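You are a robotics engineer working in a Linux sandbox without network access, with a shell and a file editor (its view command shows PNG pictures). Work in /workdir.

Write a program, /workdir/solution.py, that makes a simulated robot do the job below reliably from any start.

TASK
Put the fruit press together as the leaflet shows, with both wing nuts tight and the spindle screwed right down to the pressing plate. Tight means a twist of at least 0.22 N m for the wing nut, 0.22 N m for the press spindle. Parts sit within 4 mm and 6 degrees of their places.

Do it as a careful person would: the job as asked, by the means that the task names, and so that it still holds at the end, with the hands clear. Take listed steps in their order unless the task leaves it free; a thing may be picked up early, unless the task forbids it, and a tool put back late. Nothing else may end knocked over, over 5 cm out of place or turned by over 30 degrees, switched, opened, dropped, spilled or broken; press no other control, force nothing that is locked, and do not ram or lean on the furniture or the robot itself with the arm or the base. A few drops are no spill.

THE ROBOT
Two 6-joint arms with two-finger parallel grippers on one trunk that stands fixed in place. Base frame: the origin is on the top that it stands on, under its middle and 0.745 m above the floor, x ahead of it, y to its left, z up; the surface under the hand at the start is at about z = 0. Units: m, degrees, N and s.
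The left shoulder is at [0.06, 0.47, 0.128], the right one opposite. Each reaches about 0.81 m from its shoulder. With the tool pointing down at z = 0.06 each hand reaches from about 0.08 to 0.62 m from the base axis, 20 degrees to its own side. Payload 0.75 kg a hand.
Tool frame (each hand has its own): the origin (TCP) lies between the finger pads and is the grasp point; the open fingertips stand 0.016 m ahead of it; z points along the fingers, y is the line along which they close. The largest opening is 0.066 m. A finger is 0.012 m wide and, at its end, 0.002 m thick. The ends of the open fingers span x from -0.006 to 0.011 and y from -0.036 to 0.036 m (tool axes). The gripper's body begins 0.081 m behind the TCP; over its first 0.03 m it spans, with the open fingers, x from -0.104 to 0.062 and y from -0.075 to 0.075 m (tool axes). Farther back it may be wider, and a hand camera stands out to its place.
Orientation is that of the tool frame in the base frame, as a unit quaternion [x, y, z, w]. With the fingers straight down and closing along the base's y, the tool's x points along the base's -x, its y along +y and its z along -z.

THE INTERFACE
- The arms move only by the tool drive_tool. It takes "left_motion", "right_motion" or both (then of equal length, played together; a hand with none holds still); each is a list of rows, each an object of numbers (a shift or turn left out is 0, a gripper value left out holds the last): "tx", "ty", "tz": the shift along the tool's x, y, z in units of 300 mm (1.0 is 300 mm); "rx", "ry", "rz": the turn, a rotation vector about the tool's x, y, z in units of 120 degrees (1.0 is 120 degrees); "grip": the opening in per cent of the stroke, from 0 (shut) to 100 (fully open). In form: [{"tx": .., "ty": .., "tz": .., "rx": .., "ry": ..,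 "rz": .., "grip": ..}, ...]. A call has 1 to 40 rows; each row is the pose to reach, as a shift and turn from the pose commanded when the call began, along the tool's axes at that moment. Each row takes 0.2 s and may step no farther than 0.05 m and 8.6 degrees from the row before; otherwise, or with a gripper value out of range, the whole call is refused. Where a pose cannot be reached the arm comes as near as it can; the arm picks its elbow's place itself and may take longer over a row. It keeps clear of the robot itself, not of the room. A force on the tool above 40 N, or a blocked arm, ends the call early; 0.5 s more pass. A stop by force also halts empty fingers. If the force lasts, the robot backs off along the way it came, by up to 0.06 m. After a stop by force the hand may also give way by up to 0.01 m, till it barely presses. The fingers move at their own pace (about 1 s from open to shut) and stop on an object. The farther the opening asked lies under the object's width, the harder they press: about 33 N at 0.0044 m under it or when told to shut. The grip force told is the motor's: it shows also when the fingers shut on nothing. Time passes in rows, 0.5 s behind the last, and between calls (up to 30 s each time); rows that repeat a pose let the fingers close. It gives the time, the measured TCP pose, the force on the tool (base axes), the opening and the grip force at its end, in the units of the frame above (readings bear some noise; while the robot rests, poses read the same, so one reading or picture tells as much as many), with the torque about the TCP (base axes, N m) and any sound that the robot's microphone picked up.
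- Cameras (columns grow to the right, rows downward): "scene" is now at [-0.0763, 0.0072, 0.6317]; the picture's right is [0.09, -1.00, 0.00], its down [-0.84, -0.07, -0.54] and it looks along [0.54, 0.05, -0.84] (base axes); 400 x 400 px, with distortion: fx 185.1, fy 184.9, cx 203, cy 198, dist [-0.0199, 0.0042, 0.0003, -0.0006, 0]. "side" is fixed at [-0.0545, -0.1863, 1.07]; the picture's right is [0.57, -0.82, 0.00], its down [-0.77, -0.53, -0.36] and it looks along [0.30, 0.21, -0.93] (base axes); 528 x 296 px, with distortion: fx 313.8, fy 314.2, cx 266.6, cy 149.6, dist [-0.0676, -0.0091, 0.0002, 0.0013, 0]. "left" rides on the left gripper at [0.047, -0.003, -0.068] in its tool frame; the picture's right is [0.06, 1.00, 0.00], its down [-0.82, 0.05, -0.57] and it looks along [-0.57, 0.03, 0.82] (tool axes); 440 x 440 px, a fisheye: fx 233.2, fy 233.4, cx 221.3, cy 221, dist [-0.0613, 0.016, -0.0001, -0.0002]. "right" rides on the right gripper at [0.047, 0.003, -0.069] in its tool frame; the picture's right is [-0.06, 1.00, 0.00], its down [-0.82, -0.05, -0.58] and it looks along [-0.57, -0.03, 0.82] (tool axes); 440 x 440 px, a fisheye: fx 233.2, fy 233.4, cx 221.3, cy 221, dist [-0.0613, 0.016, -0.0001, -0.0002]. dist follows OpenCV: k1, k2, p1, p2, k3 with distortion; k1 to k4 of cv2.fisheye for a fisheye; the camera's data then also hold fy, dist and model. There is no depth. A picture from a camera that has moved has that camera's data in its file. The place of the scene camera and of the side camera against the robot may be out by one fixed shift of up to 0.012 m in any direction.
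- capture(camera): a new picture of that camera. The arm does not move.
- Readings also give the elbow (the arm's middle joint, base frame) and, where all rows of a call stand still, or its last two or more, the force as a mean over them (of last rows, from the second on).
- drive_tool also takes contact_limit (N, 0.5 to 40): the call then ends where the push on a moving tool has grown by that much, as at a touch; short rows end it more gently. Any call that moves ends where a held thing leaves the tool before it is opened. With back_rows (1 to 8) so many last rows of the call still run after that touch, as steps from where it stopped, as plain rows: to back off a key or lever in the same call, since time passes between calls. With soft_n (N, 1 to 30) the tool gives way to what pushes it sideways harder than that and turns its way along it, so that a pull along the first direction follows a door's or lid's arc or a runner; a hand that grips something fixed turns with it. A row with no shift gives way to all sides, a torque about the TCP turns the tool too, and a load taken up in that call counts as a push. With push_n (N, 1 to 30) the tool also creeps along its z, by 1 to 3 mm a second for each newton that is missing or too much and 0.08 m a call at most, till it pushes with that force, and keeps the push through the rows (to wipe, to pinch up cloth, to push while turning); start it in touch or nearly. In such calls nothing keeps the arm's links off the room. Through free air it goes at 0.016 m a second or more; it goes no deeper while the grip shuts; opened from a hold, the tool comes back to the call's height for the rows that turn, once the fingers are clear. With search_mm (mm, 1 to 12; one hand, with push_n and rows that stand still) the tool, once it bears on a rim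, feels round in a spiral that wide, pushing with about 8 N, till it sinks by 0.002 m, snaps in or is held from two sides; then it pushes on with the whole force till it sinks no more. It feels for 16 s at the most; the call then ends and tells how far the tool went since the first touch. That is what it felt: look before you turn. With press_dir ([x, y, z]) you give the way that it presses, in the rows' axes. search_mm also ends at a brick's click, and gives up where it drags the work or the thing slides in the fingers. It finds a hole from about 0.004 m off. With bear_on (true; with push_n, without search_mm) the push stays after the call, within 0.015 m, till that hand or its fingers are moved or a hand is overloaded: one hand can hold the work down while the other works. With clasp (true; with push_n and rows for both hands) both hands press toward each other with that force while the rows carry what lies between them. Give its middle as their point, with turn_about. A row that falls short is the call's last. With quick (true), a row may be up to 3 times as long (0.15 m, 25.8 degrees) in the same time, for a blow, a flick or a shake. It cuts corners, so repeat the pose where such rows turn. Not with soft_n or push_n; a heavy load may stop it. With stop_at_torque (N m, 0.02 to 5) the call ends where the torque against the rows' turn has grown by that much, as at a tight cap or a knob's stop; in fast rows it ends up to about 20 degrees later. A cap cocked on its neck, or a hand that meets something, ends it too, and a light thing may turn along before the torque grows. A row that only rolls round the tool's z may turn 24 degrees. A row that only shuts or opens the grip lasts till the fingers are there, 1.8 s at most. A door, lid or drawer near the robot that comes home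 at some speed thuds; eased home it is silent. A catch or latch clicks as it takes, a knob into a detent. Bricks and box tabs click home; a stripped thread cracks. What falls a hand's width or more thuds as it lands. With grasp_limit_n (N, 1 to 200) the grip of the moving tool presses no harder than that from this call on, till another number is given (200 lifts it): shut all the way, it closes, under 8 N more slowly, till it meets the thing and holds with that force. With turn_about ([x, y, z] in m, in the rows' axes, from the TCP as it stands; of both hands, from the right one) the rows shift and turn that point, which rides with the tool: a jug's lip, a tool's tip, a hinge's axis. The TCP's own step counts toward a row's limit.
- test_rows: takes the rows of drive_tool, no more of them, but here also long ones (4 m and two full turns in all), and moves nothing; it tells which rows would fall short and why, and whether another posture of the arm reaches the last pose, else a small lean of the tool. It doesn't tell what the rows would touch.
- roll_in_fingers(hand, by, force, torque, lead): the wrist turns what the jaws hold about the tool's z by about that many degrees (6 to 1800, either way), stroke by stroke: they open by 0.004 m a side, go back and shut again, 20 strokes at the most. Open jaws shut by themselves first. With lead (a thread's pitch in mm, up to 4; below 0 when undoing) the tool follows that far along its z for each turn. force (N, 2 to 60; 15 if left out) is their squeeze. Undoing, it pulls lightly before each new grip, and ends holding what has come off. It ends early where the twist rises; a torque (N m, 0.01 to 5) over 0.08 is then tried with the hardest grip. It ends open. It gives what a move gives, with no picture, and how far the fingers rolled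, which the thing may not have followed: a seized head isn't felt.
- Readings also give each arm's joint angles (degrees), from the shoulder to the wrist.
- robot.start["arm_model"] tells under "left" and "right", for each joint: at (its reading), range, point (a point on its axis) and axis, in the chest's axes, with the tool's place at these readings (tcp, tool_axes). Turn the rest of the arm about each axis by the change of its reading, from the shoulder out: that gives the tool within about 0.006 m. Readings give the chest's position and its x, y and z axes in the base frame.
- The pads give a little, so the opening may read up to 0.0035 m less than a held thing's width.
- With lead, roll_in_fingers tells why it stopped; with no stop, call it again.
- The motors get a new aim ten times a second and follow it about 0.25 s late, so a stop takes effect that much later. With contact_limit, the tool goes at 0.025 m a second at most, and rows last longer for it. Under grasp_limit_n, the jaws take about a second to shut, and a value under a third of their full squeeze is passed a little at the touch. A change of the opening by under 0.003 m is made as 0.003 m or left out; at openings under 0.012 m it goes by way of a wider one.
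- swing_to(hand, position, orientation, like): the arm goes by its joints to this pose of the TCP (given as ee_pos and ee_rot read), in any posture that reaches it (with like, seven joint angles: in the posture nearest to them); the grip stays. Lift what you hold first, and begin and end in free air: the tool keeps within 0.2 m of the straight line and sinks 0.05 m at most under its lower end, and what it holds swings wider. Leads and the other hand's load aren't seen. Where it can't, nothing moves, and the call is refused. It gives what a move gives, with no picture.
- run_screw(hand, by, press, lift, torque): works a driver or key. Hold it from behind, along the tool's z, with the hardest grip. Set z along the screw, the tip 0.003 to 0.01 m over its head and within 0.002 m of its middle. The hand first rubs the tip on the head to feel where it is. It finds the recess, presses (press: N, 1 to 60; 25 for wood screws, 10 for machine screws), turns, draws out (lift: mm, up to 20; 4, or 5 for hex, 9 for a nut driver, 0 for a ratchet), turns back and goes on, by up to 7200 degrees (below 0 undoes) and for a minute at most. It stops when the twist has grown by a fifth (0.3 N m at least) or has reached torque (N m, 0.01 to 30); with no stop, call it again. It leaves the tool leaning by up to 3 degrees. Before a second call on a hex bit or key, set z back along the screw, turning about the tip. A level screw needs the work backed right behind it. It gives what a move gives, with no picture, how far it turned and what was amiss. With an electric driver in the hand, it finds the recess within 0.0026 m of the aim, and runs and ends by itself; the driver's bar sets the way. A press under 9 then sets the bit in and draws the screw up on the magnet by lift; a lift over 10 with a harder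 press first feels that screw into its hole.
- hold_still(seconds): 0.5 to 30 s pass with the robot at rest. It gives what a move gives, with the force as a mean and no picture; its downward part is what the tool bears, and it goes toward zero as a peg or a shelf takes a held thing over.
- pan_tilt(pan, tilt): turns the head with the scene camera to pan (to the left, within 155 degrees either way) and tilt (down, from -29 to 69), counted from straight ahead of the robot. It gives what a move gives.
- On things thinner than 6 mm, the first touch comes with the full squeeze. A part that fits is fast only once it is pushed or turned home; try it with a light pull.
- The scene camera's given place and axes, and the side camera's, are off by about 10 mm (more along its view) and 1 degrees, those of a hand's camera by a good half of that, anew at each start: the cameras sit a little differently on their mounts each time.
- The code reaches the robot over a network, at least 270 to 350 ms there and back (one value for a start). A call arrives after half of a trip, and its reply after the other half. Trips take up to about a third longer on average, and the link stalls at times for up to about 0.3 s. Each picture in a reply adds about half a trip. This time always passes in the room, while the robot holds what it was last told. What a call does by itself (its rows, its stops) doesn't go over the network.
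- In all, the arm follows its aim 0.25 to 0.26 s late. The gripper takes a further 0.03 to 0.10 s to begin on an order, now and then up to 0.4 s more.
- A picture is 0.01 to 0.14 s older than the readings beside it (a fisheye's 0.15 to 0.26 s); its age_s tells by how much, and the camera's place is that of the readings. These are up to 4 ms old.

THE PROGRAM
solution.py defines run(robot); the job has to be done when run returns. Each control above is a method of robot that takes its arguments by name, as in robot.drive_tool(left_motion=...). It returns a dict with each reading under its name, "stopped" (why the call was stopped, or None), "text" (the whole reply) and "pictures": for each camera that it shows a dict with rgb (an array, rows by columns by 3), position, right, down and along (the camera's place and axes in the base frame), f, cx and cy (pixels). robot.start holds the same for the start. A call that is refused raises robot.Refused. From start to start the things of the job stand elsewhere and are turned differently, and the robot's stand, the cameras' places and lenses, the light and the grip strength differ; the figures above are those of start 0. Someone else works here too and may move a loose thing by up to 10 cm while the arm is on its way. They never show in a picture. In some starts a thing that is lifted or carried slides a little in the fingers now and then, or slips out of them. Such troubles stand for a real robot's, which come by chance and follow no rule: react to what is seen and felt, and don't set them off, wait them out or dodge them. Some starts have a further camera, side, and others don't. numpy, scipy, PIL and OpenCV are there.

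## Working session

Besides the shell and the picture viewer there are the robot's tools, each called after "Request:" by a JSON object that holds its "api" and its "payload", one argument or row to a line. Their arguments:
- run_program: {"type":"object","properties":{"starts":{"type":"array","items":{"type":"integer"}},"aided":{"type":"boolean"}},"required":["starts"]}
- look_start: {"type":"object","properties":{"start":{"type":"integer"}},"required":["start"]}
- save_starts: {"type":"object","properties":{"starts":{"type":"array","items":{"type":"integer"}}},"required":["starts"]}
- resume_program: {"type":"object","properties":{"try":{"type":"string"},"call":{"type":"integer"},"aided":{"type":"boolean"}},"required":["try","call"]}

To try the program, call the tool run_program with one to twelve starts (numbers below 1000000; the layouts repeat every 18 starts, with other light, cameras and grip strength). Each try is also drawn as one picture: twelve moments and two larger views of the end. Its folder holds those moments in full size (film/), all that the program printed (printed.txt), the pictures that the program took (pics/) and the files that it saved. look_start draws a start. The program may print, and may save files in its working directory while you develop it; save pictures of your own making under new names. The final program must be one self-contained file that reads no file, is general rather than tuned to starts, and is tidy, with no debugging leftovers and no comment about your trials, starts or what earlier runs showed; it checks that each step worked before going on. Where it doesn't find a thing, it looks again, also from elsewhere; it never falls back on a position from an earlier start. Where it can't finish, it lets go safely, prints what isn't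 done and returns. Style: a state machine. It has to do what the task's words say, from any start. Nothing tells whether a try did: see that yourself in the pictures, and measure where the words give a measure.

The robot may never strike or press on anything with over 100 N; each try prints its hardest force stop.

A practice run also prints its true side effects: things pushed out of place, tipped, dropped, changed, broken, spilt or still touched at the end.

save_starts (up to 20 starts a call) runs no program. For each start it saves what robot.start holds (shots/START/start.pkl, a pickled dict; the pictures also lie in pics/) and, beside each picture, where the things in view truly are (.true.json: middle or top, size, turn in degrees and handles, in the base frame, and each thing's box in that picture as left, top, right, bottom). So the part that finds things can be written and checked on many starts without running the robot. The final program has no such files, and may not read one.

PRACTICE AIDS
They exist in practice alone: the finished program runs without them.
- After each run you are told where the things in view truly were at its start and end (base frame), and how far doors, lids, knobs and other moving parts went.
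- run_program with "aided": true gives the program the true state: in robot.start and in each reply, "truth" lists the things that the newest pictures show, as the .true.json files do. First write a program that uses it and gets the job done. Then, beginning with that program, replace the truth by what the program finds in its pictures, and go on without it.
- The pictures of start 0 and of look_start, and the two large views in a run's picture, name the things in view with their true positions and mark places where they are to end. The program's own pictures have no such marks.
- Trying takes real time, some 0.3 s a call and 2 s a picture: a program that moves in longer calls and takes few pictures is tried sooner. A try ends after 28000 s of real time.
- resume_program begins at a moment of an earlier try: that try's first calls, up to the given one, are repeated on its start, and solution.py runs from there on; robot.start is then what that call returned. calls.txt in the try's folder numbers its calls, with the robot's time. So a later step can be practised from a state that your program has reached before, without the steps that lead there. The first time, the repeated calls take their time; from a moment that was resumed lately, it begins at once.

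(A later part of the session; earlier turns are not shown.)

```bash
cd /workdir; cat src/h_plan.py src/i_eyes.py
```

```text
# ------------------------------------------------------------------ planning

DOWN = turn(Y, 180)
PAD, TIP = np.array([4, 0, 8]) * MM, np.array([4, 0, 11]) * MM  # points between the fingertips, in the tool's frame
STANDOFF, HOVER, PLAY = 0.045, 0.014, 0.010  # from a grip to its approach, over a rim, and of the open fingers round a thing
REGRASP = 14.0  # what it costs to put a thing down and take it anew
COMFORT = np.array([10, 10, 26, 10, 12, 15])  # degrees that each joint should stay from its limits

Hold = namedtuple('Hold', 'cost width T arm', defaults=[None])
Seat = namedtuple('Seat', 'holder place rim')
Thread = namedtuple('Thread', 'pitch end width closing height pad')
Part = namedtuple('Part', 'holds turns rests wobble shakes thread', defaults=[(0,), None])


def grasp(point, closing, lean=0.0, roll=0.0, pad=PAD):
    """A tool pose from above with its pads at a point (mm); `closing` is the heading of the line on which they close.

    A positive lean lowers the camera's side."""
    return shift(np.array(point) * MM) @ turn(Z, closing - 90) @ DOWN @ turn(Y, -lean) @ turn(X, roll) @ shift(-pad)


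def sideways(point, lean):
    """A tool pose for a thing that lies on its side, closing along the thing's axis."""
    return shift(np.array(point) * MM) @ turn(X, 90) @ grasp((0, 0, 0), 90, lean, pad=TIP)


def lying(axis, deg, height, middle):
    return up(height * MM) @ turn(axis, deg) @ up(-middle * MM)


def turns(count):
    return [turn(Z, 360 * k / count) for k in range(count)]


def seat_pose(seat):
    return seat.holder.T @ seat.place if seat.holder else seat.place


UPRIGHT = np.eye(4)
# How each part is held, how many turns leave it the same, how it rests, and how far (mm, degrees) it may lie askew in the fingers.
PARTS = {
    'stave': Part([Hold(abs(lean - 15) / 8 + 2 * (lean < 0), 0.0106, grasp((0, 0, STAVE_LENGTH - 11), 90, lean))
                   for lean in (-20, -10, 0, 8, 15, 22, 30, 38)], 2, [], (1.5, 1, 1, 0.6, 2.5, 1)),
    'hoop': Part([Hold(abs(lean - 10) / 8, 0.016, grasp((63.2, 0, 14), 0, lean)) for lean in (0, 10, 20)],
                 12, [UPRIGHT], (1, 1, 1, 1, 1, 0.5), (0, 0.002, 0.004)),
    'plate': Part([Hold(abs(lean - 25) / 8, 0.026, grasp((0, 0, PLATE_HEIGHT - 6), 0, lean)) for lean in (15, 25, 35, 42)],
                  12, [UPRIGHT], (1, 1, 1, 2, 2, 0.5)),
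    'beam': Part([Hold(abs(lean - 30) / 8, 0.030, grasp((0, 0, 12.5), 90, lean)) for lean in (0, 10, 20, 30, 36)],
                 2, [UPRIGHT], (1.5, 0.7, 0.7, 0.7, 1, 1), (0, 0.002, 0.004)),
    'nut': Part([Hold(abs(lean) / 25, 0.041, grasp((0, 0, 20.5), 0, lean, pad=TIP))
                 for lean in (-140, -125, -108, -90, -75, -60, -48, -38, -20, 0, 20, 35, 57, 66, 78, 90, 108, 124)] +
                [Hold(6, 0.012, sideways((0, 0, 6), lean)) for lean in (-30, -15, 0, 15, 30, 45)],
                2, [lying(X, 90, 9, 9), UPRIGHT], (1, 1, 1, 3, 3, 3), (0, 0.0015), Thread(0.00125, POST_TOP + BEAM_HEIGHT, 0.040, 0, 21.4, 0.002 * Z)),
    'spindle': Part([Hold(abs(abs(lean) - 55) / 14 + abs(z - 40) / 10 + 3 * (lean < 0), 0.011, grasp((0, 0, z), 0, lean, pad=TIP))
                     for z in (22, 38, 50) for lean in (-120, -102, -85, 53, 60, 70, 85, 102, 116)] +
                    [Hold(4, 0.015, sideways((x, 0, 76), lean)) for x in (-22, 22) for lean in (-20, 0, 20, 36)],
                    2, [lying(X, -85.5, 8.5, 38)], (1.5, 1, 1, 2, 2, 3), (0, 0.002),
                    Thread(0.004, PLATE_FLOOR + PLATE_HEIGHT, 0.020, 90, 76, -0.012 * Z)),
}


class Planner:
    """Chooses the arm, the hold and the places by which a thing gets to its seat at the least cost."""

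    def __init__(self, world, arms):
        self.world, self.arms = world, arms

    def strain(self, arm, angles, openings, skip):
        """The cost of each run of postures: it grows as room and joint travel run short, and is infinite without them."""
        cost = np.full(len(angles), np.inf)
        good = easy(angles).all(1) & (np.ptp(angles, axis=1).max(1) < 90)
        if good.any():
            q = angles[good]
            room = self.world.clearance(arm, q, openings, 0.012, skip).min(1) / MM
            travel = np.minimum(q.min(1) - LIMITS[0], LIMITS[1] - q.max(1))
            cost[good] = np.where(room > 0, 12 - room, np.inf) + 0.25 * np.maximum(COMFORT - travel, 0).sum(1)
        return cost

    def costs(self, thing, poses, rims, holds):
        """What it costs to take the thing from each pose, or to leave it there (rows), with each hold (columns)."""
        lifts, columns = np.array([up(rim + HOVER) for rim in rims]), []
        for hold in holds:
            T = np.array(poses) @ hold.T
            angles = hold.arm.chain.joints(np.stack([T, lifts @ T, T, T @ up(-STANDOFF / 2), T @ up(-STANDOFF)], 1))
            columns.append(self.strain(hold.arm, angles, hold.width + PLAY * np.array([0, 0, 1, 1, 1]), [thing]))
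        return np.array(columns).T

    def holds(self, thing):
        part = PARTS[thing.kind]
        return [hold._replace(T=S @ hold.T, arm=arm) for arm in self.arms for hold in part.holds for S in turns(part.turns)]

    def spots(self, thing):
        """Free seats on the table and in the racks where the thing can wait."""
        if thing.kind == 'stave':
            return [Seat(rack, place @ S, 0.016) for rack in self.world.all('rack') for place in SLOTS for S in turns(2)
                    if all(gap(rider.T, rack.T @ place)[0] > 0.02 for rider in rack.riders)]
        grid = np.array([(x, y, 0.005) for x in np.arange(0.14, 0.52, 0.03) for y in np.arange(-0.39, 0.4, 0.03)])
        room, seats, skin = self.world.distance(grid, 0.11, [thing]), [], thing.skin()
        for _ in range(9):
            middle = grid[room.argmax()]
            room[norm(grid - middle, axis=1) < 0.09] = -1
            seats += [Seat(None, placed(*middle[:2]) @ S @ rest, 0) for rest in PARTS[thing.kind].rests for S in turns(12)]
        room = self.world.distance(np.array([apply(seat.place, skin) for seat in seats]), 0.03, [thing]).min(1)
        return [seat for seat, free in zip(seats, room) if free > 0.02]

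    def prospects(self, thing, goals, spots):
        """The cost still to come after putting the thing on each seat, and after lifting it with each hold."""
        seats, holds = goals + spots, self.holds(thing)
        costs = self.costs(thing, [seat_pose(seat) for seat in seats], [seat.rim for seat in seats], holds)
        after = np.r_[np.zeros(len(goals)), np.full(len(spots), np.inf)]
        for _ in range(3):
            lifted = (after[:, None] + costs).min(0) + [hold.cost for hold in holds]
            after[len(goals):] = (costs[len(goals):] + lifted).min(1) + REGRASP
        return after, lifted

    def pick(self, things, goals, noise):
        """Which of the things to take, and how; noise stirs the choice, for another try."""
        for detours in (False, True):
            choices = []
            for thing in things:
                holds, lifted = self.holds(thing), self.prospects(thing, goals, self.spots(thing) if detours else [])[1]
                total = self.costs(thing, [thing.T], [0.016], holds)[0] + lifted
                choices += zip(total + noise * np.random.default_rng(int(noise)).random(len(holds)), [thing] * len(holds), holds)
            cost, thing, hold = min(choices, key=lambda choice: choice[0])
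            if cost < REGRASP + noise:
                break
        log('PICK', thing.kind, thing.middle / MM, 'cost', cost, 'detours', detours, hold.arm.hand, 'hold %.1f' % hold.cost, 'lean %.0f' % (angle(hold.T[:3, 2], -Z) * np.sign(-hold.T[2, 0])), hold.arm.chain.joints(thing.T @ hold.T))  # dev
        if np.isinf(cost):
            raise Setback('no way to take the ' + thing.kind)
        return thing, hold

    def put(self, arm, goals):
        """Where the arm is to put what it holds: on one of the goals, or else on a spot from which they can be reached."""
        thing, hold = arm.held, Hold(0, arm.width, arm.grasp, arm)
        for detours in (False, True):
            spots = self.spots(thing) if detours else []
            seats = goals + spots
            after = np.minimum(self.prospects(thing, goals, spots)[0], 1000) if goals else 0
            total = self.costs(thing, [seat_pose(seat) for seat in seats], [seat.rim for seat in seats], [hold])[:, 0] + after if seats else [np.inf]
            if min(total) < REGRASP:
                break
        log('PUT', thing.kind, 'cost', float(min(total)), 'goal' if np.argmin(total) < len(goals) else 'spot', seat_pose(seats[np.argmin(total)])[:3, 3] / MM, arm.chain.joints(seat_pose(seats[np.argmin(total)]) @ arm.grasp))  # dev
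        if np.isinf(min(total)):
            raise Setback('nowhere to put the ' + thing.kind)
        return seats[np.argmin(total)]

    def screw_holds(self, thing, tilts):
        thread = PARTS[thing.kind].thread
        return [Hold(abs(lean) / 4 + abs(roll) / 2, thread.width, S @ grasp((0, 0, thread.height), thread.closing, lean, roll, thread.pad))
                for lean, roll in tilts for S in turns(2)]

    def entry(self, thing):
        """The arm that is to turn a screw, and the hold by which its open fingers come round it."""
        arm = min(self.arms, key=lambda arm: norm(arm.chain.shoulder[:2] - thing.T[:2, 3]))
        holds = self.screw_holds(thing, [(lean, roll) for lean in (0, -10, 10, -20, 20, 30) for roll in (0, -7, 7, -14, 14)])
        poses = np.array([[thing.T @ hold.T @ up(-back) for back in (0, 0.03, 0.06)] for hold in holds])
        total = self.strain(arm, arm.chain.joints(poses), OPEN, [thing, thing.holder]) + [hold.cost for hold in holds]
        if np.isinf(total.min()):
            raise Setback('cannot reach the ' + thing.kind)
        return holds[total.argmin()]._replace(arm=arm)

    def stroke(self, arm, thing):
        """The hold that turns a screw farthest in one go, and how far that is."""
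        holds = self.screw_holds(thing, [(0, 0), (7, 0), (-7, 0), (14, 0), (-14, 0), (0, 6), (0, -6)] + row((-8, 8), -5, 5))
        sweeps = np.arange(-5, 186, 5)
        angles = arm.chain.joints(np.array([[thing.T @ turn(Z, -sweep) @ hold.T for sweep in sweeps] for hold in holds]))
        good = easy(angles) & (angles[..., 2] > 27)
        good[:, 1:] &= abs(np.diff(angles, axis=1)).max(2) < 30
        sweep = sweeps[np.maximum(np.cumprod(good, 1).sum(1) - 2, 0)]
        best = np.argmax(sweep - 8 * np.array([hold.cost for hold in holds]))
        if sweep[best] < 20:
            raise Setback('cannot turn the ' + thing.kind)
        return holds[best], sweep[best]


# ------------------------------------------------------- reaching and looking

MATCHES = 0.42  # the share of a thing's edges that a picture has to meet
# How far (mm, degrees) a thing at rest may be from where it was last seen.
SPREAD = {'base': (1.5, 1.5, 0.4, 0.1, 0.1, 0.6), 'rack': (4, 4, 0.5, 0.2, 0.2, 1.5), 'stave': (3, 3, 0.4, 0.5, 0.5, 2),
          'hoop': (3, 3, 0.4, 0.2, 0.2, 0.01), 'plate': (3, 3, 0.4, 0.2, 0.2, 0.01), 'beam': (3, 3, 0.5, 0.2, 0.2, 1.5),
          'block': (3, 3, 0.5, 0.2, 0.2, 5), 'nut': (2, 2, 0.5, 3, 3, 7), 'spindle': (2, 2, 0.7, 3, 3, 4)}
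TABLE_CELLS = np.array(row((0.2, 0.47), -0.39, -0.13, 0.13, 0.39))


class Eyes:
    """Moving the arms through free air, and finding things with their cameras."""

    def __init__(self, robot):
        self.robot = robot
        self.arms = Arm(robot, 'left'), Arm(robot, 'right')
        self.world, self.base = World(self.arms), None

    def travel(self, arm, T, opening=None):
        goal = arm.chain.joints(T)
        if not np.isfinite(goal).all():
            raise Setback('out of reach')
        arm.through(self.world.route(arm, goal, max(opening or 0, arm.opening)), grip=opening)

    def park(self, arm):
        T = shift([0.27, 1.06 * arm.chain.shoulder[1], 0.27]) @ DOWN
        if gap(arm.T, T)[0] > 0.04:
            self.travel(arm, T)

    def go(self, arm, T, opening=None):
        """Take a tool to a pose, with the other arm out of its way."""
        self.park(self.arms[arm is self.arms[0]])
        self.travel(arm, T, opening)

    def vantages(self, arm, target, distance, tilts=(0, 20, 40), room=0.03):
        """Joint angles from which the hand's camera sees a point from this far."""
        poses = [shift(target) @ turn(Z, around) @ turn(Y, tilt) @ S @ DOWN @ shift([-0.03, 0, 0.068 - distance])
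                 for tilt in tilts for around in range(0, 360 if tilt else 1, 30) for S in turns(12)]
        angles = arm.chain.joints(np.array(poses))
        angles = angles[easy(angles) & (angles[:, 2] > 25) & np.all(abs(angles[:, 3:]) < [80, 117, 160], 1)]
        load = apply(inv(arm.grasp), arm.held.skin()) if arm.held else np.zeros((0, 3))
        return angles[self.world.clearance(arm, angles, OPEN, 2 * room, load=load) > room]

    def face(self, target, distance, anew=False):
        """A hand camera's view of a point, from nearby, or if `anew` from another side than the hand is on."""
        for arm in sorted(self.arms, key=lambda arm: norm(arm.chain.shoulder - target) + 0.3 * bool(arm.held)):
            angles = self.vantages(arm, target, distance)
            if len(angles):
                poses = arm.chain.tool(angles)
                cost = norm((angles - arm.q) * [1, 1, 1, 1, 1, 0.4], axis=1) + 2 * abs(np.degrees(np.arccos(-poses[:, 2, 2].clip(-1, 1))) - 20)
                cost -= 1500 * anew * np.minimum(norm((poses @ arm.mount - arm.T @ arm.mount)[:, :3, 3], axis=1), 0.15)
                self.go(arm, poses[cost.argmin()], None if arm.held else OPEN)
                return arm.look()
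        raise Setback('nowhere to look from')

    def refit(self, view, thing, sigma=None, reaches=(16, 3, 2), pivot=None):
        """The thing's pose as the view shows it near the believed one, how well it matches, and whether it is in view."""
        own, shape = (thing.family(), thing.laden()) if thing.kind == 'rack' else ([thing], thing.shape)
        others = [(other.shape, other.T) for other in self.world.things
                  if other.seen and other not in own and norm(other.middle[:2] - thing.middle[:2]) < 0.2]
        pivot = shift(thing.middle) if pivot is None else pivot
        spacing = np.clip(np.ptp(thing.corners, axis=0).max() / norm(thing.middle - view.T[:3, 3]) / 20, 0.007, 0.014)
        T, score, count = fit(view, shape, thing.T, SPREAD[thing.kind] if sigma is None else sigma, reaches, others, pivot, spacing)
        keep_fit(view, thing.kind, thing.T, T, score, sigma=sigma, reaches=reaches, pivot=pivot, spacing=spacing, own=[(o.kind, o.T) for o in own], others=[(o.kind, o.T) for o in self.world.things if o.seen and o not in own and norm(o.middle[:2] - thing.middle[:2]) < 0.2])  # dev
        E = inv(pivot) @ T @ inv(thing.T) @ pivot  # dev
        log('  fit', getattr(view, 'dev', ''), thing.kind, '%.2f n%d' % (score, count), E[:3, 3] / MM, rotvec(E))  # dev
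        return T, score * min(count / 25, 1), count > 40

    def detect(self, view, thing, centre, span):
        """Seek a thing round a point of the table in one view. Tells whether it is there, and if so notes its pose."""
        kind, before, yaw = thing.kind, thing.T, heading(thing.T[:3, 0])
        rivals = [other for other in self.world.things if other.seen and other not in thing.family()
                  and (other.kind in (kind, 'stave') or other in self.base.family())]
        plain = view.without(apply(other.T, hull) for other in rivals for hull in other.hulls)
        bands = {'base': yaw + np.arange(-45, 45, 3).reshape(3, -1), 'rack': [yaw + np.arange(-90, 90, 2)], 'beam': [np.arange(0, 180, 2)]}
        best = 0, before
        for yaws in bands.get(kind, [SOUGHT[kind][1]]):
            score, T = search(plain, kind, centre, (span, span), 0.003, yaws)[0]
            log('  search', view.dev, kind, score, T[:2, 3] / MM)  # dev
            if score > 0.25 and kind in ('nut', 'spindle'):
                score, T = match(plain, thing.shape, [placed(*T[:2, 3]) @ S @ rest for rest in PARTS[kind].rests for S in turns(36)])
                log('  match', score)  # dev
                score -= 0.1
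            if score > 0.25:
                thing.move(T)
                T, score, _ = self.refit(view, thing, np.multiply(SPREAD[kind], 3 if kind == 'base' else 1), (6, 3, 2) if kind == 'nut' else (16, 3, 2))
                best = max(best, (score, T), key=lambda pair: pair[0])
        thing.move(best[1] if best[0] > MATCHES else before)
        return best[0] > MATCHES

    def locate(self, thing):
        """Find a thing where it was last, from two sides, or else anywhere on the table."""
        before, home = thing.middle, thing.middle[:2]
        cells = sorted(TABLE_CELLS, key=lambda cell: norm(cell - home))
        for centre, anew in [(home, False), (home, True)] + [(cell, anew) for cell in cells for anew in (False, True)]:
            if not self.detect(self.face(np.r_[centre, 0.02], 0.27, anew), thing, centre, 0.15):
                continue
            if norm(thing.middle[:2] - centre) < 0.04 or self.detect(self.face(thing.middle, 0.25), thing, thing.middle[:2], 0.03):
                thing.sure = norm(thing.middle - before) < 0.004
                for member in thing.family():
                    member.seen = True
                log('LOCATED', thing.kind, thing.middle / MM, 'yaw %.0f' % heading(thing.T[:3, 0]), 'moved %.1f' % (norm(thing.middle - before) / MM))  # dev
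                return
        raise Setback('cannot find the ' + thing.kind)

    def confirm(self, view, thing, reaches=(16, 3, 2)):
        """The thing's pose as the view shows it; it is to be sought anew if the view has something else there."""
        T, score, shown = self.refit(view, thing, reaches=reaches)
        if score > MATCHES - 0.12 * (thing.kind == 'base'):
            return T
        if shown and not thing.sure:
            thing.seen = False
            raise Setback('the %s is not where it was' % thing.kind)
        return thing.T

    def inspect(self, arm):
        """Look how the held thing lies in the fingers, which it may have slid in. Returns the view."""
        view, thing = arm.look(), arm.held
        thing.T = arm.T @ inv(arm.grasp)
        wobble = np.array(PARTS[thing.kind].wobble)
        fits = [self.refit(view, thing, sigma, (24, 3, 2), arm.T @ shift(PAD)) for sigma in (wobble, wobble + [1.5, 0, 3, 0, 5, 0])]
        T, score, _ = fits[int(fits[1][1] > fits[0][1] + 0.03)]
        if score > 0.3:
            thing.T, arm.grasp = T, inv(T) @ arm.T
        return view
```

```bash
cd /workdir; cat src/j_hands.py src/k_job.py
```

```text
# ------------------------------------------------------------------ handling

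DITHER = np.array([(0, 0), (0, 0), (1.5, 0), (-1.5, 0), (0, 1.2), (0, -1.2), (2.8, 0), (-2.8, 0)]) * MM
SNUG, TIGHT = 0.10, 0.34  # N m beyond the twist of a screw that runs free


class Hands(Eyes):
    """Taking, seating and screwing."""

    def __init__(self, robot):
        super().__init__(robot)
        self.planner = Planner(self.world, self.arms)

    def take(self, thing, hold):
        arm = hold.arm
        self.go(arm, thing.T @ hold.T @ up(-STANDOFF), OPEN)
        view, before = arm.look(), thing.middle
        if thing.holder and thing.holder.kind == 'rack':
            thing.holder.move(self.confirm(view, thing.holder))
        thing.T = self.confirm(view, thing)
        if norm(thing.middle - before) > 0.01:
            raise Setback('the %s has moved' % thing.kind)
        T = thing.T @ hold.T
        arm.grip(min(hold.width + 2 * PLAY, OPEN))
        arm.line(T @ up(-STANDOFF / 2), grip=hold.width + PLAY)
        arm.line(T, step=0.008)
        arm.settle(T, PAD, 1.2 * MM, 2)
        arm.grip(0)
        log('  gripped', arm.opening / MM, arm.reply[arm.hand + '_grip_force'], inv(T)[:3] @ arm.T[:, 3] / MM)  # dev
        if not -0.0045 < arm.opening - hold.width < 0.003:
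            thing.seen = False
            raise Setback('missed the ' + thing.kind)
        arm.held, arm.grasp, arm.width = thing, inv(thing.T) @ arm.T, arm.opening + MM
        rise = 0.016 + HOVER if thing.kind != 'plate' or not thing.holder else 0.11
        thing.attach(None)
        thing.sure = False
        arm.line(up(rise) @ arm.T, step=0.012)
        if thing.kind != 'stave':
            self.inspect(arm)

    def lower(self, arm, goal, rim):
        """Let the held thing down to its goal, past a rim that lies this far above it. Tells whether it got there."""
        T, foot = goal @ arm.grasp, inv(arm.grasp)[:3, 3]
        for edge, aim in [(rim, rim - 0.006)] * (rim > 0.009) + [(0 if rim > 0.009 else rim, -0.003)]:
            if edge == rim or rim > 0.05:
                arm.line(up(edge + 0.004) @ T)
                arm.settle(up(edge + 0.004) @ T, foot)
            for shake in PARTS[arm.held.kind].shakes if edge == rim and rim else (0,):
                arm.press(up(aim) @ T, shake)
                log('  lower aim %.1f' % (aim / MM), shake, -arm.miss(T, foot) / MM, arm.reply[arm.hand + '_wrist_force'])  # dev
                if -arm.miss(T, foot)[2] < max(aim + 0.0035, 0.0022):
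                    break
            else:
                return False
        self.inspect(arm)
        log('  lowered', (arm.held.T[:3, 3] - goal[:3, 3]) / MM, 'tilt %.1f' % angle(arm.held.T[:3, 2], goal[:3, 2]))  # dev
        return (apply(arm.held.T, arm.held.corners) - apply(goal, arm.held.corners))[:, 2].max() < max(0.003, min(0.4 * rim, 0.007))

    def way_in(self, arm, seat):
        """The held thing's poses on its way to a seat. A stave begins where its foot shows against the dish, clear of the others."""
        goal = seat_pose(seat)
        for lean in (0, 5, 10, 15) if arm.held.kind == 'stave' else ():
            high = up(0.1) @ about(goal[:3, 3], turn(unit(np.cross(Z, arm.chain.shoulder - goal[:3, 3])), lean)) @ goal
            way = [shift(0.025 * unit((seat.holder.T - goal)[:3, 3] * [1, 1, 0])) @ high, high, up(seat.rim + HOVER) @ goal]
            if np.isfinite(self.planner.strain(arm, arm.chain.joints(np.array([way]) @ arm.grasp), arm.width, [])[0]):
                return way
        return [up(seat.rim + HOVER) @ goal]

    def seat(self, arm, seat):
        """Bring the held thing into a seat, aiming by sight and trying round about, and let go of it there."""
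        thing, goal = arm.held, seat_pose(seat)
        self.go(arm, self.way_in(arm, seat)[0] @ arm.grasp)
        for x, y in DITHER:
            view = self.inspect(arm)
            if np.isinf(self.planner.costs(thing, [goal], [seat.rim], [Hold(0, arm.width, arm.grasp, arm)])[0, 0]):
                raise Setback('the %s has turned in the fingers' % thing.kind)
            way = self.way_in(arm, seat)
            log('  way', len(way), round(angle(way[0][:3, 2], Z)))  # dev
            if len(way) > 1:
                arm.line(*(T @ arm.grasp for T in way[1:]))
                view = arm.look()
            if seat.holder:
                T = self.confirm(view, seat.holder, (5, 3, 2))
                goal = T @ seat.place
                seat.holder.move(placed(*blend(seat.holder.T, T, 0.4)[:2, 3], heading(blend(seat.holder.T, T, 0.4)[:3, 0]), seat.holder.T[2, 3]))
            if self.lower(arm, goal @ shift([x, y, 0]), seat.rim):
                break
            arm.line(*(T @ arm.grasp for T in self.way_in(arm, seat)[::-1]))
        else:
            raise Setback('the %s does not go in' % thing.kind)
        arm.relax()
        arm.grip(arm.width + 0.006)
        arm.held, thing.T = None, seat_pose(seat)
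        thing.attach(seat.holder)
        arm.line(arm.T @ up(-STANDOFF), step=0.012)
        arm.grip(OPEN)

    def verify(self, arm, thing):
        """Look whether a thing stands where it was let go, from the hand's place and if need be from elsewhere."""
        stave = thing.kind == 'stave'
        sigma, reaches = ((0.7, 0.7, 0.7, 1, 1, 1.5), (5, 3, 2)) if stave else (np.maximum(SPREAD[thing.kind], [0, 0, 3, 1.5, 1.5, 0]), (16, 3, 2))
        for attempt in range(4):
            T, score, _ = self.refit(self.face(thing.middle, 0.2, True) if attempt else arm.look(), thing, sigma, reaches)
            if score > MATCHES - 0.05 * attempt:
                return thing.T if stave else T
        thing.attach(None)
        thing.seen = False
        raise Setback('the %s has not stayed' % thing.kind)

    def track(self, arm, thing):
        """See how far a screw has got."""
        T, score, _ = self.refit(arm.look(), thing, (1, 1, 1.5, 0.3, 0.3, 5))
        if score > MATCHES:
            thing.T = level(T)
        return score > MATCHES

    def tighten(self, arm, thing, room, free):
        """Turn a snug screw on in small steps, by `room` degrees at most. Tells whether it got tight."""
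        T = arm.T
        for degrees in np.arange(2, room, 2.0):
            arm.follow([arm.chain.joints(about(thing.T[:3, 3], turn(Z, -degrees)) @ T)], free=False)
            log('  tighten', degrees, 'twist', arm.twist, 'free', free, 'turned %.1f' % -rotvec(arm.T @ inv(T))[2], 'open %.1f' % (arm.opening / MM), arm.reply[arm.hand + '_wrist_force'])  # dev
            if arm.twist > free + TIGHT:
                return True
            if degrees > 14 and arm.twist < free + SNUG / 2:
                break
        return False

    def screw(self, thing):
        """Run a nut or the spindle down its thread, stroke by stroke, until it is tight."""
        thread, hold = PARTS[thing.kind].thread, self.planner.entry(thing)
        arm, twists, unseen = hold.arm, [], 0
        self.go(arm, thing.T @ hold.T @ up(-0.06), OPEN)
        self.track(arm, thing)
        arm.line(thing.T @ hold.T)
        for _ in range(36):
            hold, sweep = self.planner.stroke(arm, thing)
            arm.orbit(thing.T @ hold.T, thread.pad, grip=OPEN)
            unseen = 0 if self.track(arm, thing) else unseen + 1
            arm.settle(thing.T @ hold.T, thread.pad, 1.0 * MM, 2)
            arm.grip(0)
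            start, left = arm.T, thing.T[2, 3] - thread.end * MM
            log('STROKE', thing.kind, 'left %.1f' % (left / MM), 'sweep', sweep, 'cost', hold.cost, 'open %.1f' % (arm.opening / MM), arm.q)  # dev
            if abs(arm.opening - thread.width) > 0.005 or unseen > 3:
                raise Setback('missed the ' + thing.kind)
            step = 7.2 if left > thread.pitch / 2 + 0.002 else 3.0
            snug = arm.swivel(thing.T @ hold.T, thing.T[:3, 3], sweep, thread.pitch * sweep / 360, step, free=False, stop_at_torque=SNUG)
            turned = lambda: wrap(heading(start[:3, 1]) - heading(arm.T[:3, 1]) - 90) + 90
            twists += [] if snug else [arm.twist]
            log('  turned %.1f' % turned(), 'twist', arm.twist, 'dz %.1f' % ((arm.T[2, 3] - start[2, 3]) / MM), arm.reply[arm.hand + '_wrist_force'])  # dev
            free = np.clip(np.median(twists), 0.03, 0.2) if twists else 0.1
            tight = snug and self.tighten(arm, thing, sweep + 5 - turned(), free)
            thing.T = up(-thread.pitch * turned() / 360) @ thing.T @ turn(Z, -turned())
            arm.relax()
            arm.grip(OPEN)
            if tight:
                self.track(arm, thing)
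                break
        self.withdraw(arm, thing)
        if not tight or abs(thing.T[2, 3] - thread.end * MM) > 0.003:
            raise Setback('the %s does not run down' % thing.kind)

    def withdraw(self, arm, thing):
        """Take the open fingers off a screw, leaning them first if the arm is too short to lift them straight."""
        hold = self.planner.entry(thing)
        if not easy(arm.chain.joints(arm.T @ up(-0.06))):
            arm.orbit(thing.T @ hold.T, PARTS[thing.kind].thread.pad)
        arm.line(arm.T @ up(-0.06))


# ----------------------------------------------------------------------- job

NEEDED = ('rack', 'rack', 'hoop', 'plate', 'beam', 'nut', 'nut', 'spindle')
PATIENCE = 8  # setbacks in one step before the job is given up


class Step:
    """One part of the leaflet: which kind goes into which seat of which holder."""

    def __init__(self, name, kind, holder, place, rim, count):
        self.name, self.kind, self.holder, self.rim = name, kind, holder, rim * MM
        self.places = [place @ S for S in turns(count)]
        self.thing, self.done, self.setbacks = None, False, 0


def leaflet():
    """The steps in the leaflet's order: the left staves, the right ones, hoop, plate, beam, wing nuts and spindle."""
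    at = lambda x, z, yaw=0: placed(x * MM, 0, yaw, z * MM)
    steps = [Step('stave %d' % (k + 1), 'stave', 'base', turn(Z, 30 * k) @ at(SOCKET_RING, SOCKET_FLOOR, 90), SOCKET_TOP - SOCKET_FLOOR, 2)
             for k in range(12)]
    steps += [Step('hoop', 'hoop', 'base', at(0, HOOP_SEAT, 15), 11, 12), Step('pressing plate', 'plate', 'base', at(0, PLATE_FLOOR), 99, 12),
              Step('beam', 'beam', 'base', at(0, POST_TOP, 90), STUD_TOP - POST_TOP, 2)]
    steps += [Step(name, 'nut', 'beam', at(x, BEAM_HEIGHT + 7.6), 4, 24) for name, x in (('first wing nut', POST), ('second wing nut', -POST))]
    return steps + [Step('spindle', 'spindle', 'beam', at(0, BEAM_HEIGHT - 4), 4, 24)]


class Job(Hands):
    """The state machine. Each state is a method that returns the next one."""

    def __init__(self, robot):
        super().__init__(robot)
        self.steps = leaflet()
        self.step, self.calibrated = self.steps[0], False

    def run(self, state=None):
        state = state or self.choose
        while state:
            try:
                state = state()
            except (Setback, self.robot.Refused) as trouble:
                log('SETBACK', self.step.name, state.__name__, trouble)  # dev
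                self.step.setbacks += 1
                self.trouble = trouble
                state = self.recover

    def choose(self):
        if not self.base:
            return self.survey
        if not self.calibrated:
            return self.calibrate
        self.step = next((step for step in self.steps if not step.done), None)
        if not self.step:
            return self.finish
        checkpoint(self, self.step)  # dev
        if self.missing():
            return self.find
        if any(arm.held for arm in self.arms):
            return self.place
        return self.wind if self.step.thing else self.pick

    def missing(self):
        return [thing for thing in self.world.things if thing.shape and not thing.seen and not thing.holder]

    def goals(self):
        holder = self.world.all(self.step.holder)[0]
        return [Seat(holder, place, self.step.rim) for place in self.step.places]

    def survey(self):
        """Learn how the hand cameras sit, clear the view, and get the lay of the table from the head's camera."""
        for arm in self.arms:
            arm.line(up(max(0.29 - arm.T[2, 3], MM)) @ shift(-0.1 * (arm.T[:3, 3] - arm.chain.shoulder) * [1, 1, 0]) @ arm.T, step=0.03, grip=OPEN)
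            picture = self.robot.capture(camera=arm.hand)['pictures'][arm.hand]
            arm.mount = arm.finger_view = fit_mount(picture, MOUNTS[arm.hand], arm.opening)[0]
            self.park(arm)
        found = []
        for pan, tilt in ((0, 62), (0, 52), (12, 60), (-12, 60)):
            self.robot.pan_tilt(pan=pan, tilt=tilt)
            more = survey(View(self.robot.capture(camera='scene')['pictures']['scene']))
            found += [(kind, T) for kind, T, _ in more if all(kind != other or gap(T, U)[0] > 0.05 for other, U in found)]
            kinds = [kind for kind, _ in found]
            if all(kinds.count(kind) >= SOUGHT[kind][0] for kind in ('base', 'rack', 'hoop', 'plate', 'beam', 'leaflet')):
                break
        if 'base' not in kinds:
            raise Setback('cannot find the base')
        for kind, T in found:
            log('SURVEY', kind, T[:2, 3] / MM, heading(T[:3, 0]))  # dev
            if len(self.world.all(kind)) < SOUGHT[kind][0]:
                self.world.add(kind, T)
        self.base = self.world.all('base')[0]
        for kind in NEEDED:
            if len(self.world.all(kind)) < NEEDED.count(kind):
                self.world.add(kind, self.base.T)
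        for rack in self.world.all('rack'):
            for place in SLOTS:
                self.world.add('stave', rack.T @ place).attach(rack)
        return self.calibrate

    def calibrate(self):
        """Look at the base from all round with each hand, and learn from that where the hands truly are."""
        sightings, base = [], self.base
        for arm in self.arms:
            angles = self.vantages(arm, base.T[:3, 3] + 0.04 * Z, 0.27, (0, 15, 30), 0.04)
            spread, chosen = angles * [2, 2, 2, 1, 1, 0.5], [norm(angles - arm.q, axis=1).argmin()]
            while len(chosen) < 6 + min(self.step.setbacks, 3):
                chosen.append(norm(spread[:, None] - spread[chosen], axis=2).min(1).argmax())
            for q in sorted(angles[chosen], key=lambda q: q[5]):
                self.go(arm, arm.chain.tool(q))
                view = arm.look()
                T, score = gauge(view, base)
                keep_fit(view, 'base', T, T, score)  # dev
                log('gauge', arm.hand, q, score)  # dev
                if score > 0.45:
                    sightings.append((arm, arm.read, inv(view.T) @ T))
        if any(sum(seer is arm for seer, _, _ in sightings) < 4 for arm in self.arms):
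            self.locate(base)
            raise Setback('cannot see the base well')
        T, share = calibrate(sightings, base.T)
        if share < 0.75:
            raise Setback('the views of the base disagree')
        correction = shift(T[:3, 3] - base.T[:3, 3])
        for thing in self.world.things:
            if thing.kind not in ('mast', 'shoulder'):
                thing.T = correction @ thing.T
        base.T, base.seen, self.calibrated = T, True, True
        return self.choose

    def find(self):
        """Look closely at the nearest of the things whose place is not known for sure."""
        arm = min(self.arms, key=lambda arm: abs(arm.T[1, 3]))
        small = lambda thing: thing.kind in ('nut', 'spindle')
        thing = min(self.missing(), key=lambda thing: (small(thing), norm(thing.middle - arm.T[:3, 3])))
        self.locate(thing)
        return self.choose

    def pick(self):
        loose = [thing for thing in self.world.all(self.step.kind) if all(thing is not step.thing for step in self.steps)]
        if len(loose) > 6:
            loose = sorted(loose, key=lambda thing: -thing.T[1, 3])[:-6]
        self.take(*self.planner.pick(loose, self.goals(), 3.0 * self.step.setbacks))
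        return self.place

    def place(self):
        arm, goals = next(arm for arm in self.arms if arm.held), self.goals()
        thing, seat = arm.held, self.planner.put(arm, goals)
        self.seat(arm, seat)
        thing.T, aim = self.verify(arm, thing), thing.T
        log('PLACED', self.step.name, (thing.T[:3, 3] - aim[:3, 3]) / MM, 'tilt %.1f' % angle(thing.T[:3, 2], aim[:3, 2]), 'clock', arm.reply['clock'])  # dev
        if any(seat is goal for goal in goals):
            if gap(thing.T, aim)[0] > 0.0035 or angle(thing.T[:3, 2], aim[:3, 2]) > 5:
                raise Setback('the %s sits askew' % thing.kind)
            self.step.thing, self.step.done = thing, not PARTS[thing.kind].thread
        return self.choose

    def wind(self):
        self.step.thing.T = level(self.step.thing.T)
        self.screw(self.step.thing)
        log('TIGHT', self.step.name, self.step.thing.T[:3, 3] / MM)  # dev
        self.step.done = True
        return self.choose

    def recover(self):
        """Note what has left the fingers, and get them clear of whatever they are at."""
        for arm in self.arms:
            if arm.held and arm.opening < arm.width - 0.004:
                arm.held.T, arm.held.seen = placed(*apply(arm.T, PAD)[:2]), False
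                arm.held = None
            with suppress(Setback, self.robot.Refused):
                if self.world.clearance(arm, arm.q, arm.opening, 0.02) < 0.015 or arm.held:
                    if not arm.held:
                        arm.grip(min(arm.opening + PLAY, OPEN))
                    arm.line(up(0.025) @ arm.T if arm.held else arm.T @ up(-STANDOFF))
        return self.choose if self.step.setbacks < PATIENCE else self.give_up

    def give_up(self):
        for arm in self.arms:
            with suppress(Setback, self.robot.Refused):
                if arm.held:
                    self.seat(arm, self.planner.put(arm, []))
        print('Stopped: %s. Not done: %s.' % (self.trouble, ', '.join(step.name for step in self.steps if not step.done)))
        return self.finish

    def finish(self):
        for arm in self.arms:
            with suppress(Setback, self.robot.Refused):
                self.park(arm)
        log('FINISH', [step.name for step in self.steps if not step.done], 'setbacks', sum(step.setbacks for step in self.steps), 'clock', max(arm.reply['clock'] for arm in self.arms))  # dev


def run(robot):
    Job(robot).run()
```

```bash
cd /workdir; cat tools/build.py tools/res.sh tools/dry.py tools/fake.py tools/show.py tools/ed.py; ls dev src; cat dev/*head* 2>/dev/null | head -80
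```

```text
import sys,glob,re
src=''.join(open(f).read() for f in sorted(glob.glob('/workdir/src/[a-z]_*.py')))
if sys.argv[1:]==['final']:
    src=''.join(l for l in src.splitlines(True) if not l.rstrip().endswith('# dev'))
else:
    src+='\n'+open('/workdir/dev/devhead.py').read()+''.join('\n'+open('/workdir/dev/'+f+'.py').read() for f in sys.argv[1:])
    src+='''
_run = run
def run(robot):
    try: _run(Counted(robot))
    except Exception:
        import traceback; log(traceback.format_exc()); print(traceback.format_exc()[-600:])
    finally: dev_dump()
'''
compile(src,'solution.py','exec'); open('/workdir/solution.py','w').write(src); print(len(src.splitlines()),'lines')
#!/bin/bash
# res.sh RUNDIR cpname : build a dev program that resumes from a checkpoint
cd /workdir; echo "def run(robot): restore(robot, '$1/cp_$2.pkl').run()" > dev/res.py; python tools/build.py res; grep "CHECKPOINT $2 " runs/$1/log.txt
"""dry.py starts... : whole job against an ideal robot with perfect sight; shows plans and coding errors."""
exec(open('/workdir/tools/fake.py').read())
import io,json
def calibrate(s,b): return level(b),1
def fit(v,sh,T,*a,**k): return T,.7,100
def fit_mount(p,m,o): return m,1
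def gauge(v,b): return b.T,.7
_s=search
def search(v,kind,c,span,step,yaws=(0,),*a,**k): return _s(v,kind,c,span,step,yaws,*a,**k) if not v.fisheye else [(.9,placed(*c,yaws[len(yaws)//2]))]
Chain.slack=lambda s,q:(np.zeros(6),np.zeros(6))
class V:
    fisheye=True; dev=0
    def __init__(s,T): s.T=T
Arm.look=lambda s:V(s.T@s.mount)
def keep_fit(*a,**k): pass
def detect(s,view,thing,centre,span):
    if thing.kind in('nut','spindle') and not getattr(thing,'put',0):
        thing.put=1
        for _ in range(999):
            xy=rng.uniform([.4,-.35],[.55,.03]) if thing.kind=='nut' else s.world.all('block')[0].T[:2,3]+rng.uniform(-.11,.11,2) if s.world.all('block') else rng.uniform([.4,-.4],[.55,-.3])
            T=placed(*xy,rng.uniform(0,360))@PARTS[thing.kind].rests[0]
            if s.world.distance(apply(T,thing.skin()),.1,[thing]).min()>(.03 if thing.kind=='nut' else .001) and xy[0]<.57: break
        thing.T=T
    return True
Eyes.detect=detect
_take,_screw,_grip,_swivel,_tighten=Hands.take,Hands.screw,Arm.grip,Arm.swivel,Hands.tighten
G={}
def take(s,t,h): G['w']=h.width-.001; _take(s,t,h)
def screw(s,t): G['w']=PARTS[t.kind].thread.width; G['t']=t; _screw(s,t)
def grip(s,o): _grip(s,o or G['w'])
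def swivel(s,*a,**k): _swivel(s,*a,**k); t=G['t']; return t.T[2,3]-PARTS[t.kind].thread.end*MM<.001
def press(s,T,shake=0): s.follow(s.straight(T),free=False)
Hands.take,Hands.screw,Arm.grip,Arm.swivel,Hands.tighten=take,screw,grip,swivel,lambda *a:True
def checkpoint(*a): pass
def verify(s,arm,t): return t.T
Hands.verify=verify
for st in sys.argv[1:]:
    rng=np.random.default_rng(int(st)); LOG=open(f'/workdir/v/dry{st}.txt','w')
    r=Fake(int(st)); t=time.time(); run(r); print(st,'calls',r.n,'clock %.0f'%r.r['clock'],'cpu %.0f'%(time.time()-t),flush=True)
"""Dry run against an ideal robot with blank pictures from a start: catches coding errors."""
exec(open('/workdir/tools/env.py').read())
class Fake:
    class Refused(Exception): pass
    def __init__(s,st):
        s.start=pickle.load(open(f'/workdir/shots/{st}/start.pkl','rb')); s.r=dict(s.start); s.T={h:read_pose(s.r,h) for h in('left','right')}; s.n=0; s.r['stopped']=None
    def out(s):
        for h,T in s.T.items():
            q=Chain(h).joints(T); s.r[h+'_ee_pos']=list(T[:3,3]); s.r[h+'_ee_rot']=list(Rotation.from_matrix(T[:3,:3]).as_quat()); s.r[h+'_joint angles']=list(np.insert(q,2,0))
        s.n+=1; return dict(s.r)
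    def swing_to(s,**k): return s.out()
    def pan_tilt(s,**k): return s.out()
    def hold_still(s,**k): return s.out()
    def capture(s,camera): return dict(pictures=s.start['pictures'])
    def drive_tool(s,**k):
        for h in s.T:
            T0=s.T[h]
            for r in k.get(h+'_motion',[]):
                T=T0@shift([.3*r[a] for a in('tx','ty','tz')])@turn([120*r[a] for a in('rx','ry','rz')]); d,a=gap(s.T[h],T); assert d<.05 and a<8.6,(d,a); s.T[h]=T; s.r['clock']+=.2
                if 'grip' in r: s.r[h+'_opening']=r['grip']*.00066
        return s.out()
"""show.py run start k cols crop|- raw idx...  : draw shots with their fits"""
from env import *
def view_of(s):
    v=View(s['pic'],s['T']@s['mount']); v.hide_fingers(s['fv'],s['open']); return v
if __name__=='__main__':
    a=sys.argv; S=load(int(a[1]),int(a[2])); k=float(a[3]); crop=None if a[5]=='-' else tuple(map(int,a[5].split(','))); im=[]; idx=list(map(int,a[7:]))
    for i in idx:
        s=S[i]; v=view_of(s); last={}
        for f in s['fits']: last[(f['kind'],tuple(np.round(f['T'][:2,3]/.03)))]=f
        im.append(draw(v,[(SHAPES[f['kind']],f['T']) for f in last.values()],k,crop,raw=a[6]=='1'))
    mont(im,'/workdir/v/a.png',int(a[4]),1,labels=[str(i) for i in idx])
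def sub(p,a,b):
    p='/workdir/src/'+p; s=open(p).read(); assert s.count(a)==1,(p,s.count(a),a); open(p,'w').write(s.replace(a,b))
dev:
devhead.py
e1.py
e2.py
e3.py
e4.py
e5.py
e6.py
e7.py
lib0.py
mesh0.py
nutlib.py
res.py
x1.py
x2.py

src:
a_geometry.py
b_parts.py
c_vision.py
d_kin.py
e_arm.py
f_world.py
g_survey.py
h_plan.py
i_eyes.py
j_hands.py
k_job.py
import os, sys, time, pickle
LOG = open('log.txt', 'a') if os.path.exists('printed.txt') else sys.stdout
REC, SHOTS = [], []
def log(*a):
    with np.printoptions(precision=2, suppress=True, linewidth=220):
        print(*[round(v, 3) if isinstance(v, float) else v for v in a], file=LOG, flush=True)
def keep_shot(arm, picture):
    SHOTS.append(dict(pic=picture, hand=arm.hand, T=arm.T, q=arm.q, mount=arm.mount, fv=arm.finger_view, open=arm.opening, clock=arm.reply['clock'], fits=[]))
    return len(SHOTS) - 1
def keep_fit(view, kind, T0, T, score, **kw):
    if hasattr(view, 'dev'): SHOTS[view.dev]['fits'].append(dict(kind=kind, T0=T0, T=T, score=score, **kw))
def dev_dump():
    pickle.dump(SHOTS, open('shots.pkl', 'wb')); pickle.dump(REC, open('rec.pkl', 'wb'))
import types
class Counted:
    def __init__(s, robot, n=0): s.r, s.n, s.start, s.Refused = robot, n, robot.start, robot.Refused
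    def __getattr__(s, name):
        def call(**k):
            out = getattr(s.r, name)(**k); s.n += 1
            text = out.get('text', '')
            for line in text.splitlines():
                if any(w in line.lower() for w in ('sound', 'heard', 'click', 'thud', 'crack', 'slip', 'left the')): log('TEXT', s.n, line[:200])
            return out
        return call
    def __reduce__(s): return (int, (s.n,))
def _module():
    m = types.ModuleType(__name__); m.__dict__.update(globals()); sys.modules[__name__] = m
def checkpoint(job, step):
    name = step.name.replace(' ', '_') + ('_wind' if step.thing else '')
    if not isinstance(job.robot, Counted) or name in CPS: return
    CPS.add(name); _module(); job.trouble = None; pickle.dump(job, open('cp_%s.pkl' % name, 'wb')); log('CHECKPOINT', name, 'call', job.robot.n, 'clock', max(a.reply['clock'] for a in job.arms))
CPS = set()
def restore(robot, path):
    _module(); job = pickle.load(open('/workdir/runs/' + path, 'rb')); robot.n = job.robot; job.robot = robot
    for a in job.arms: a.robot = robot
    return job
```

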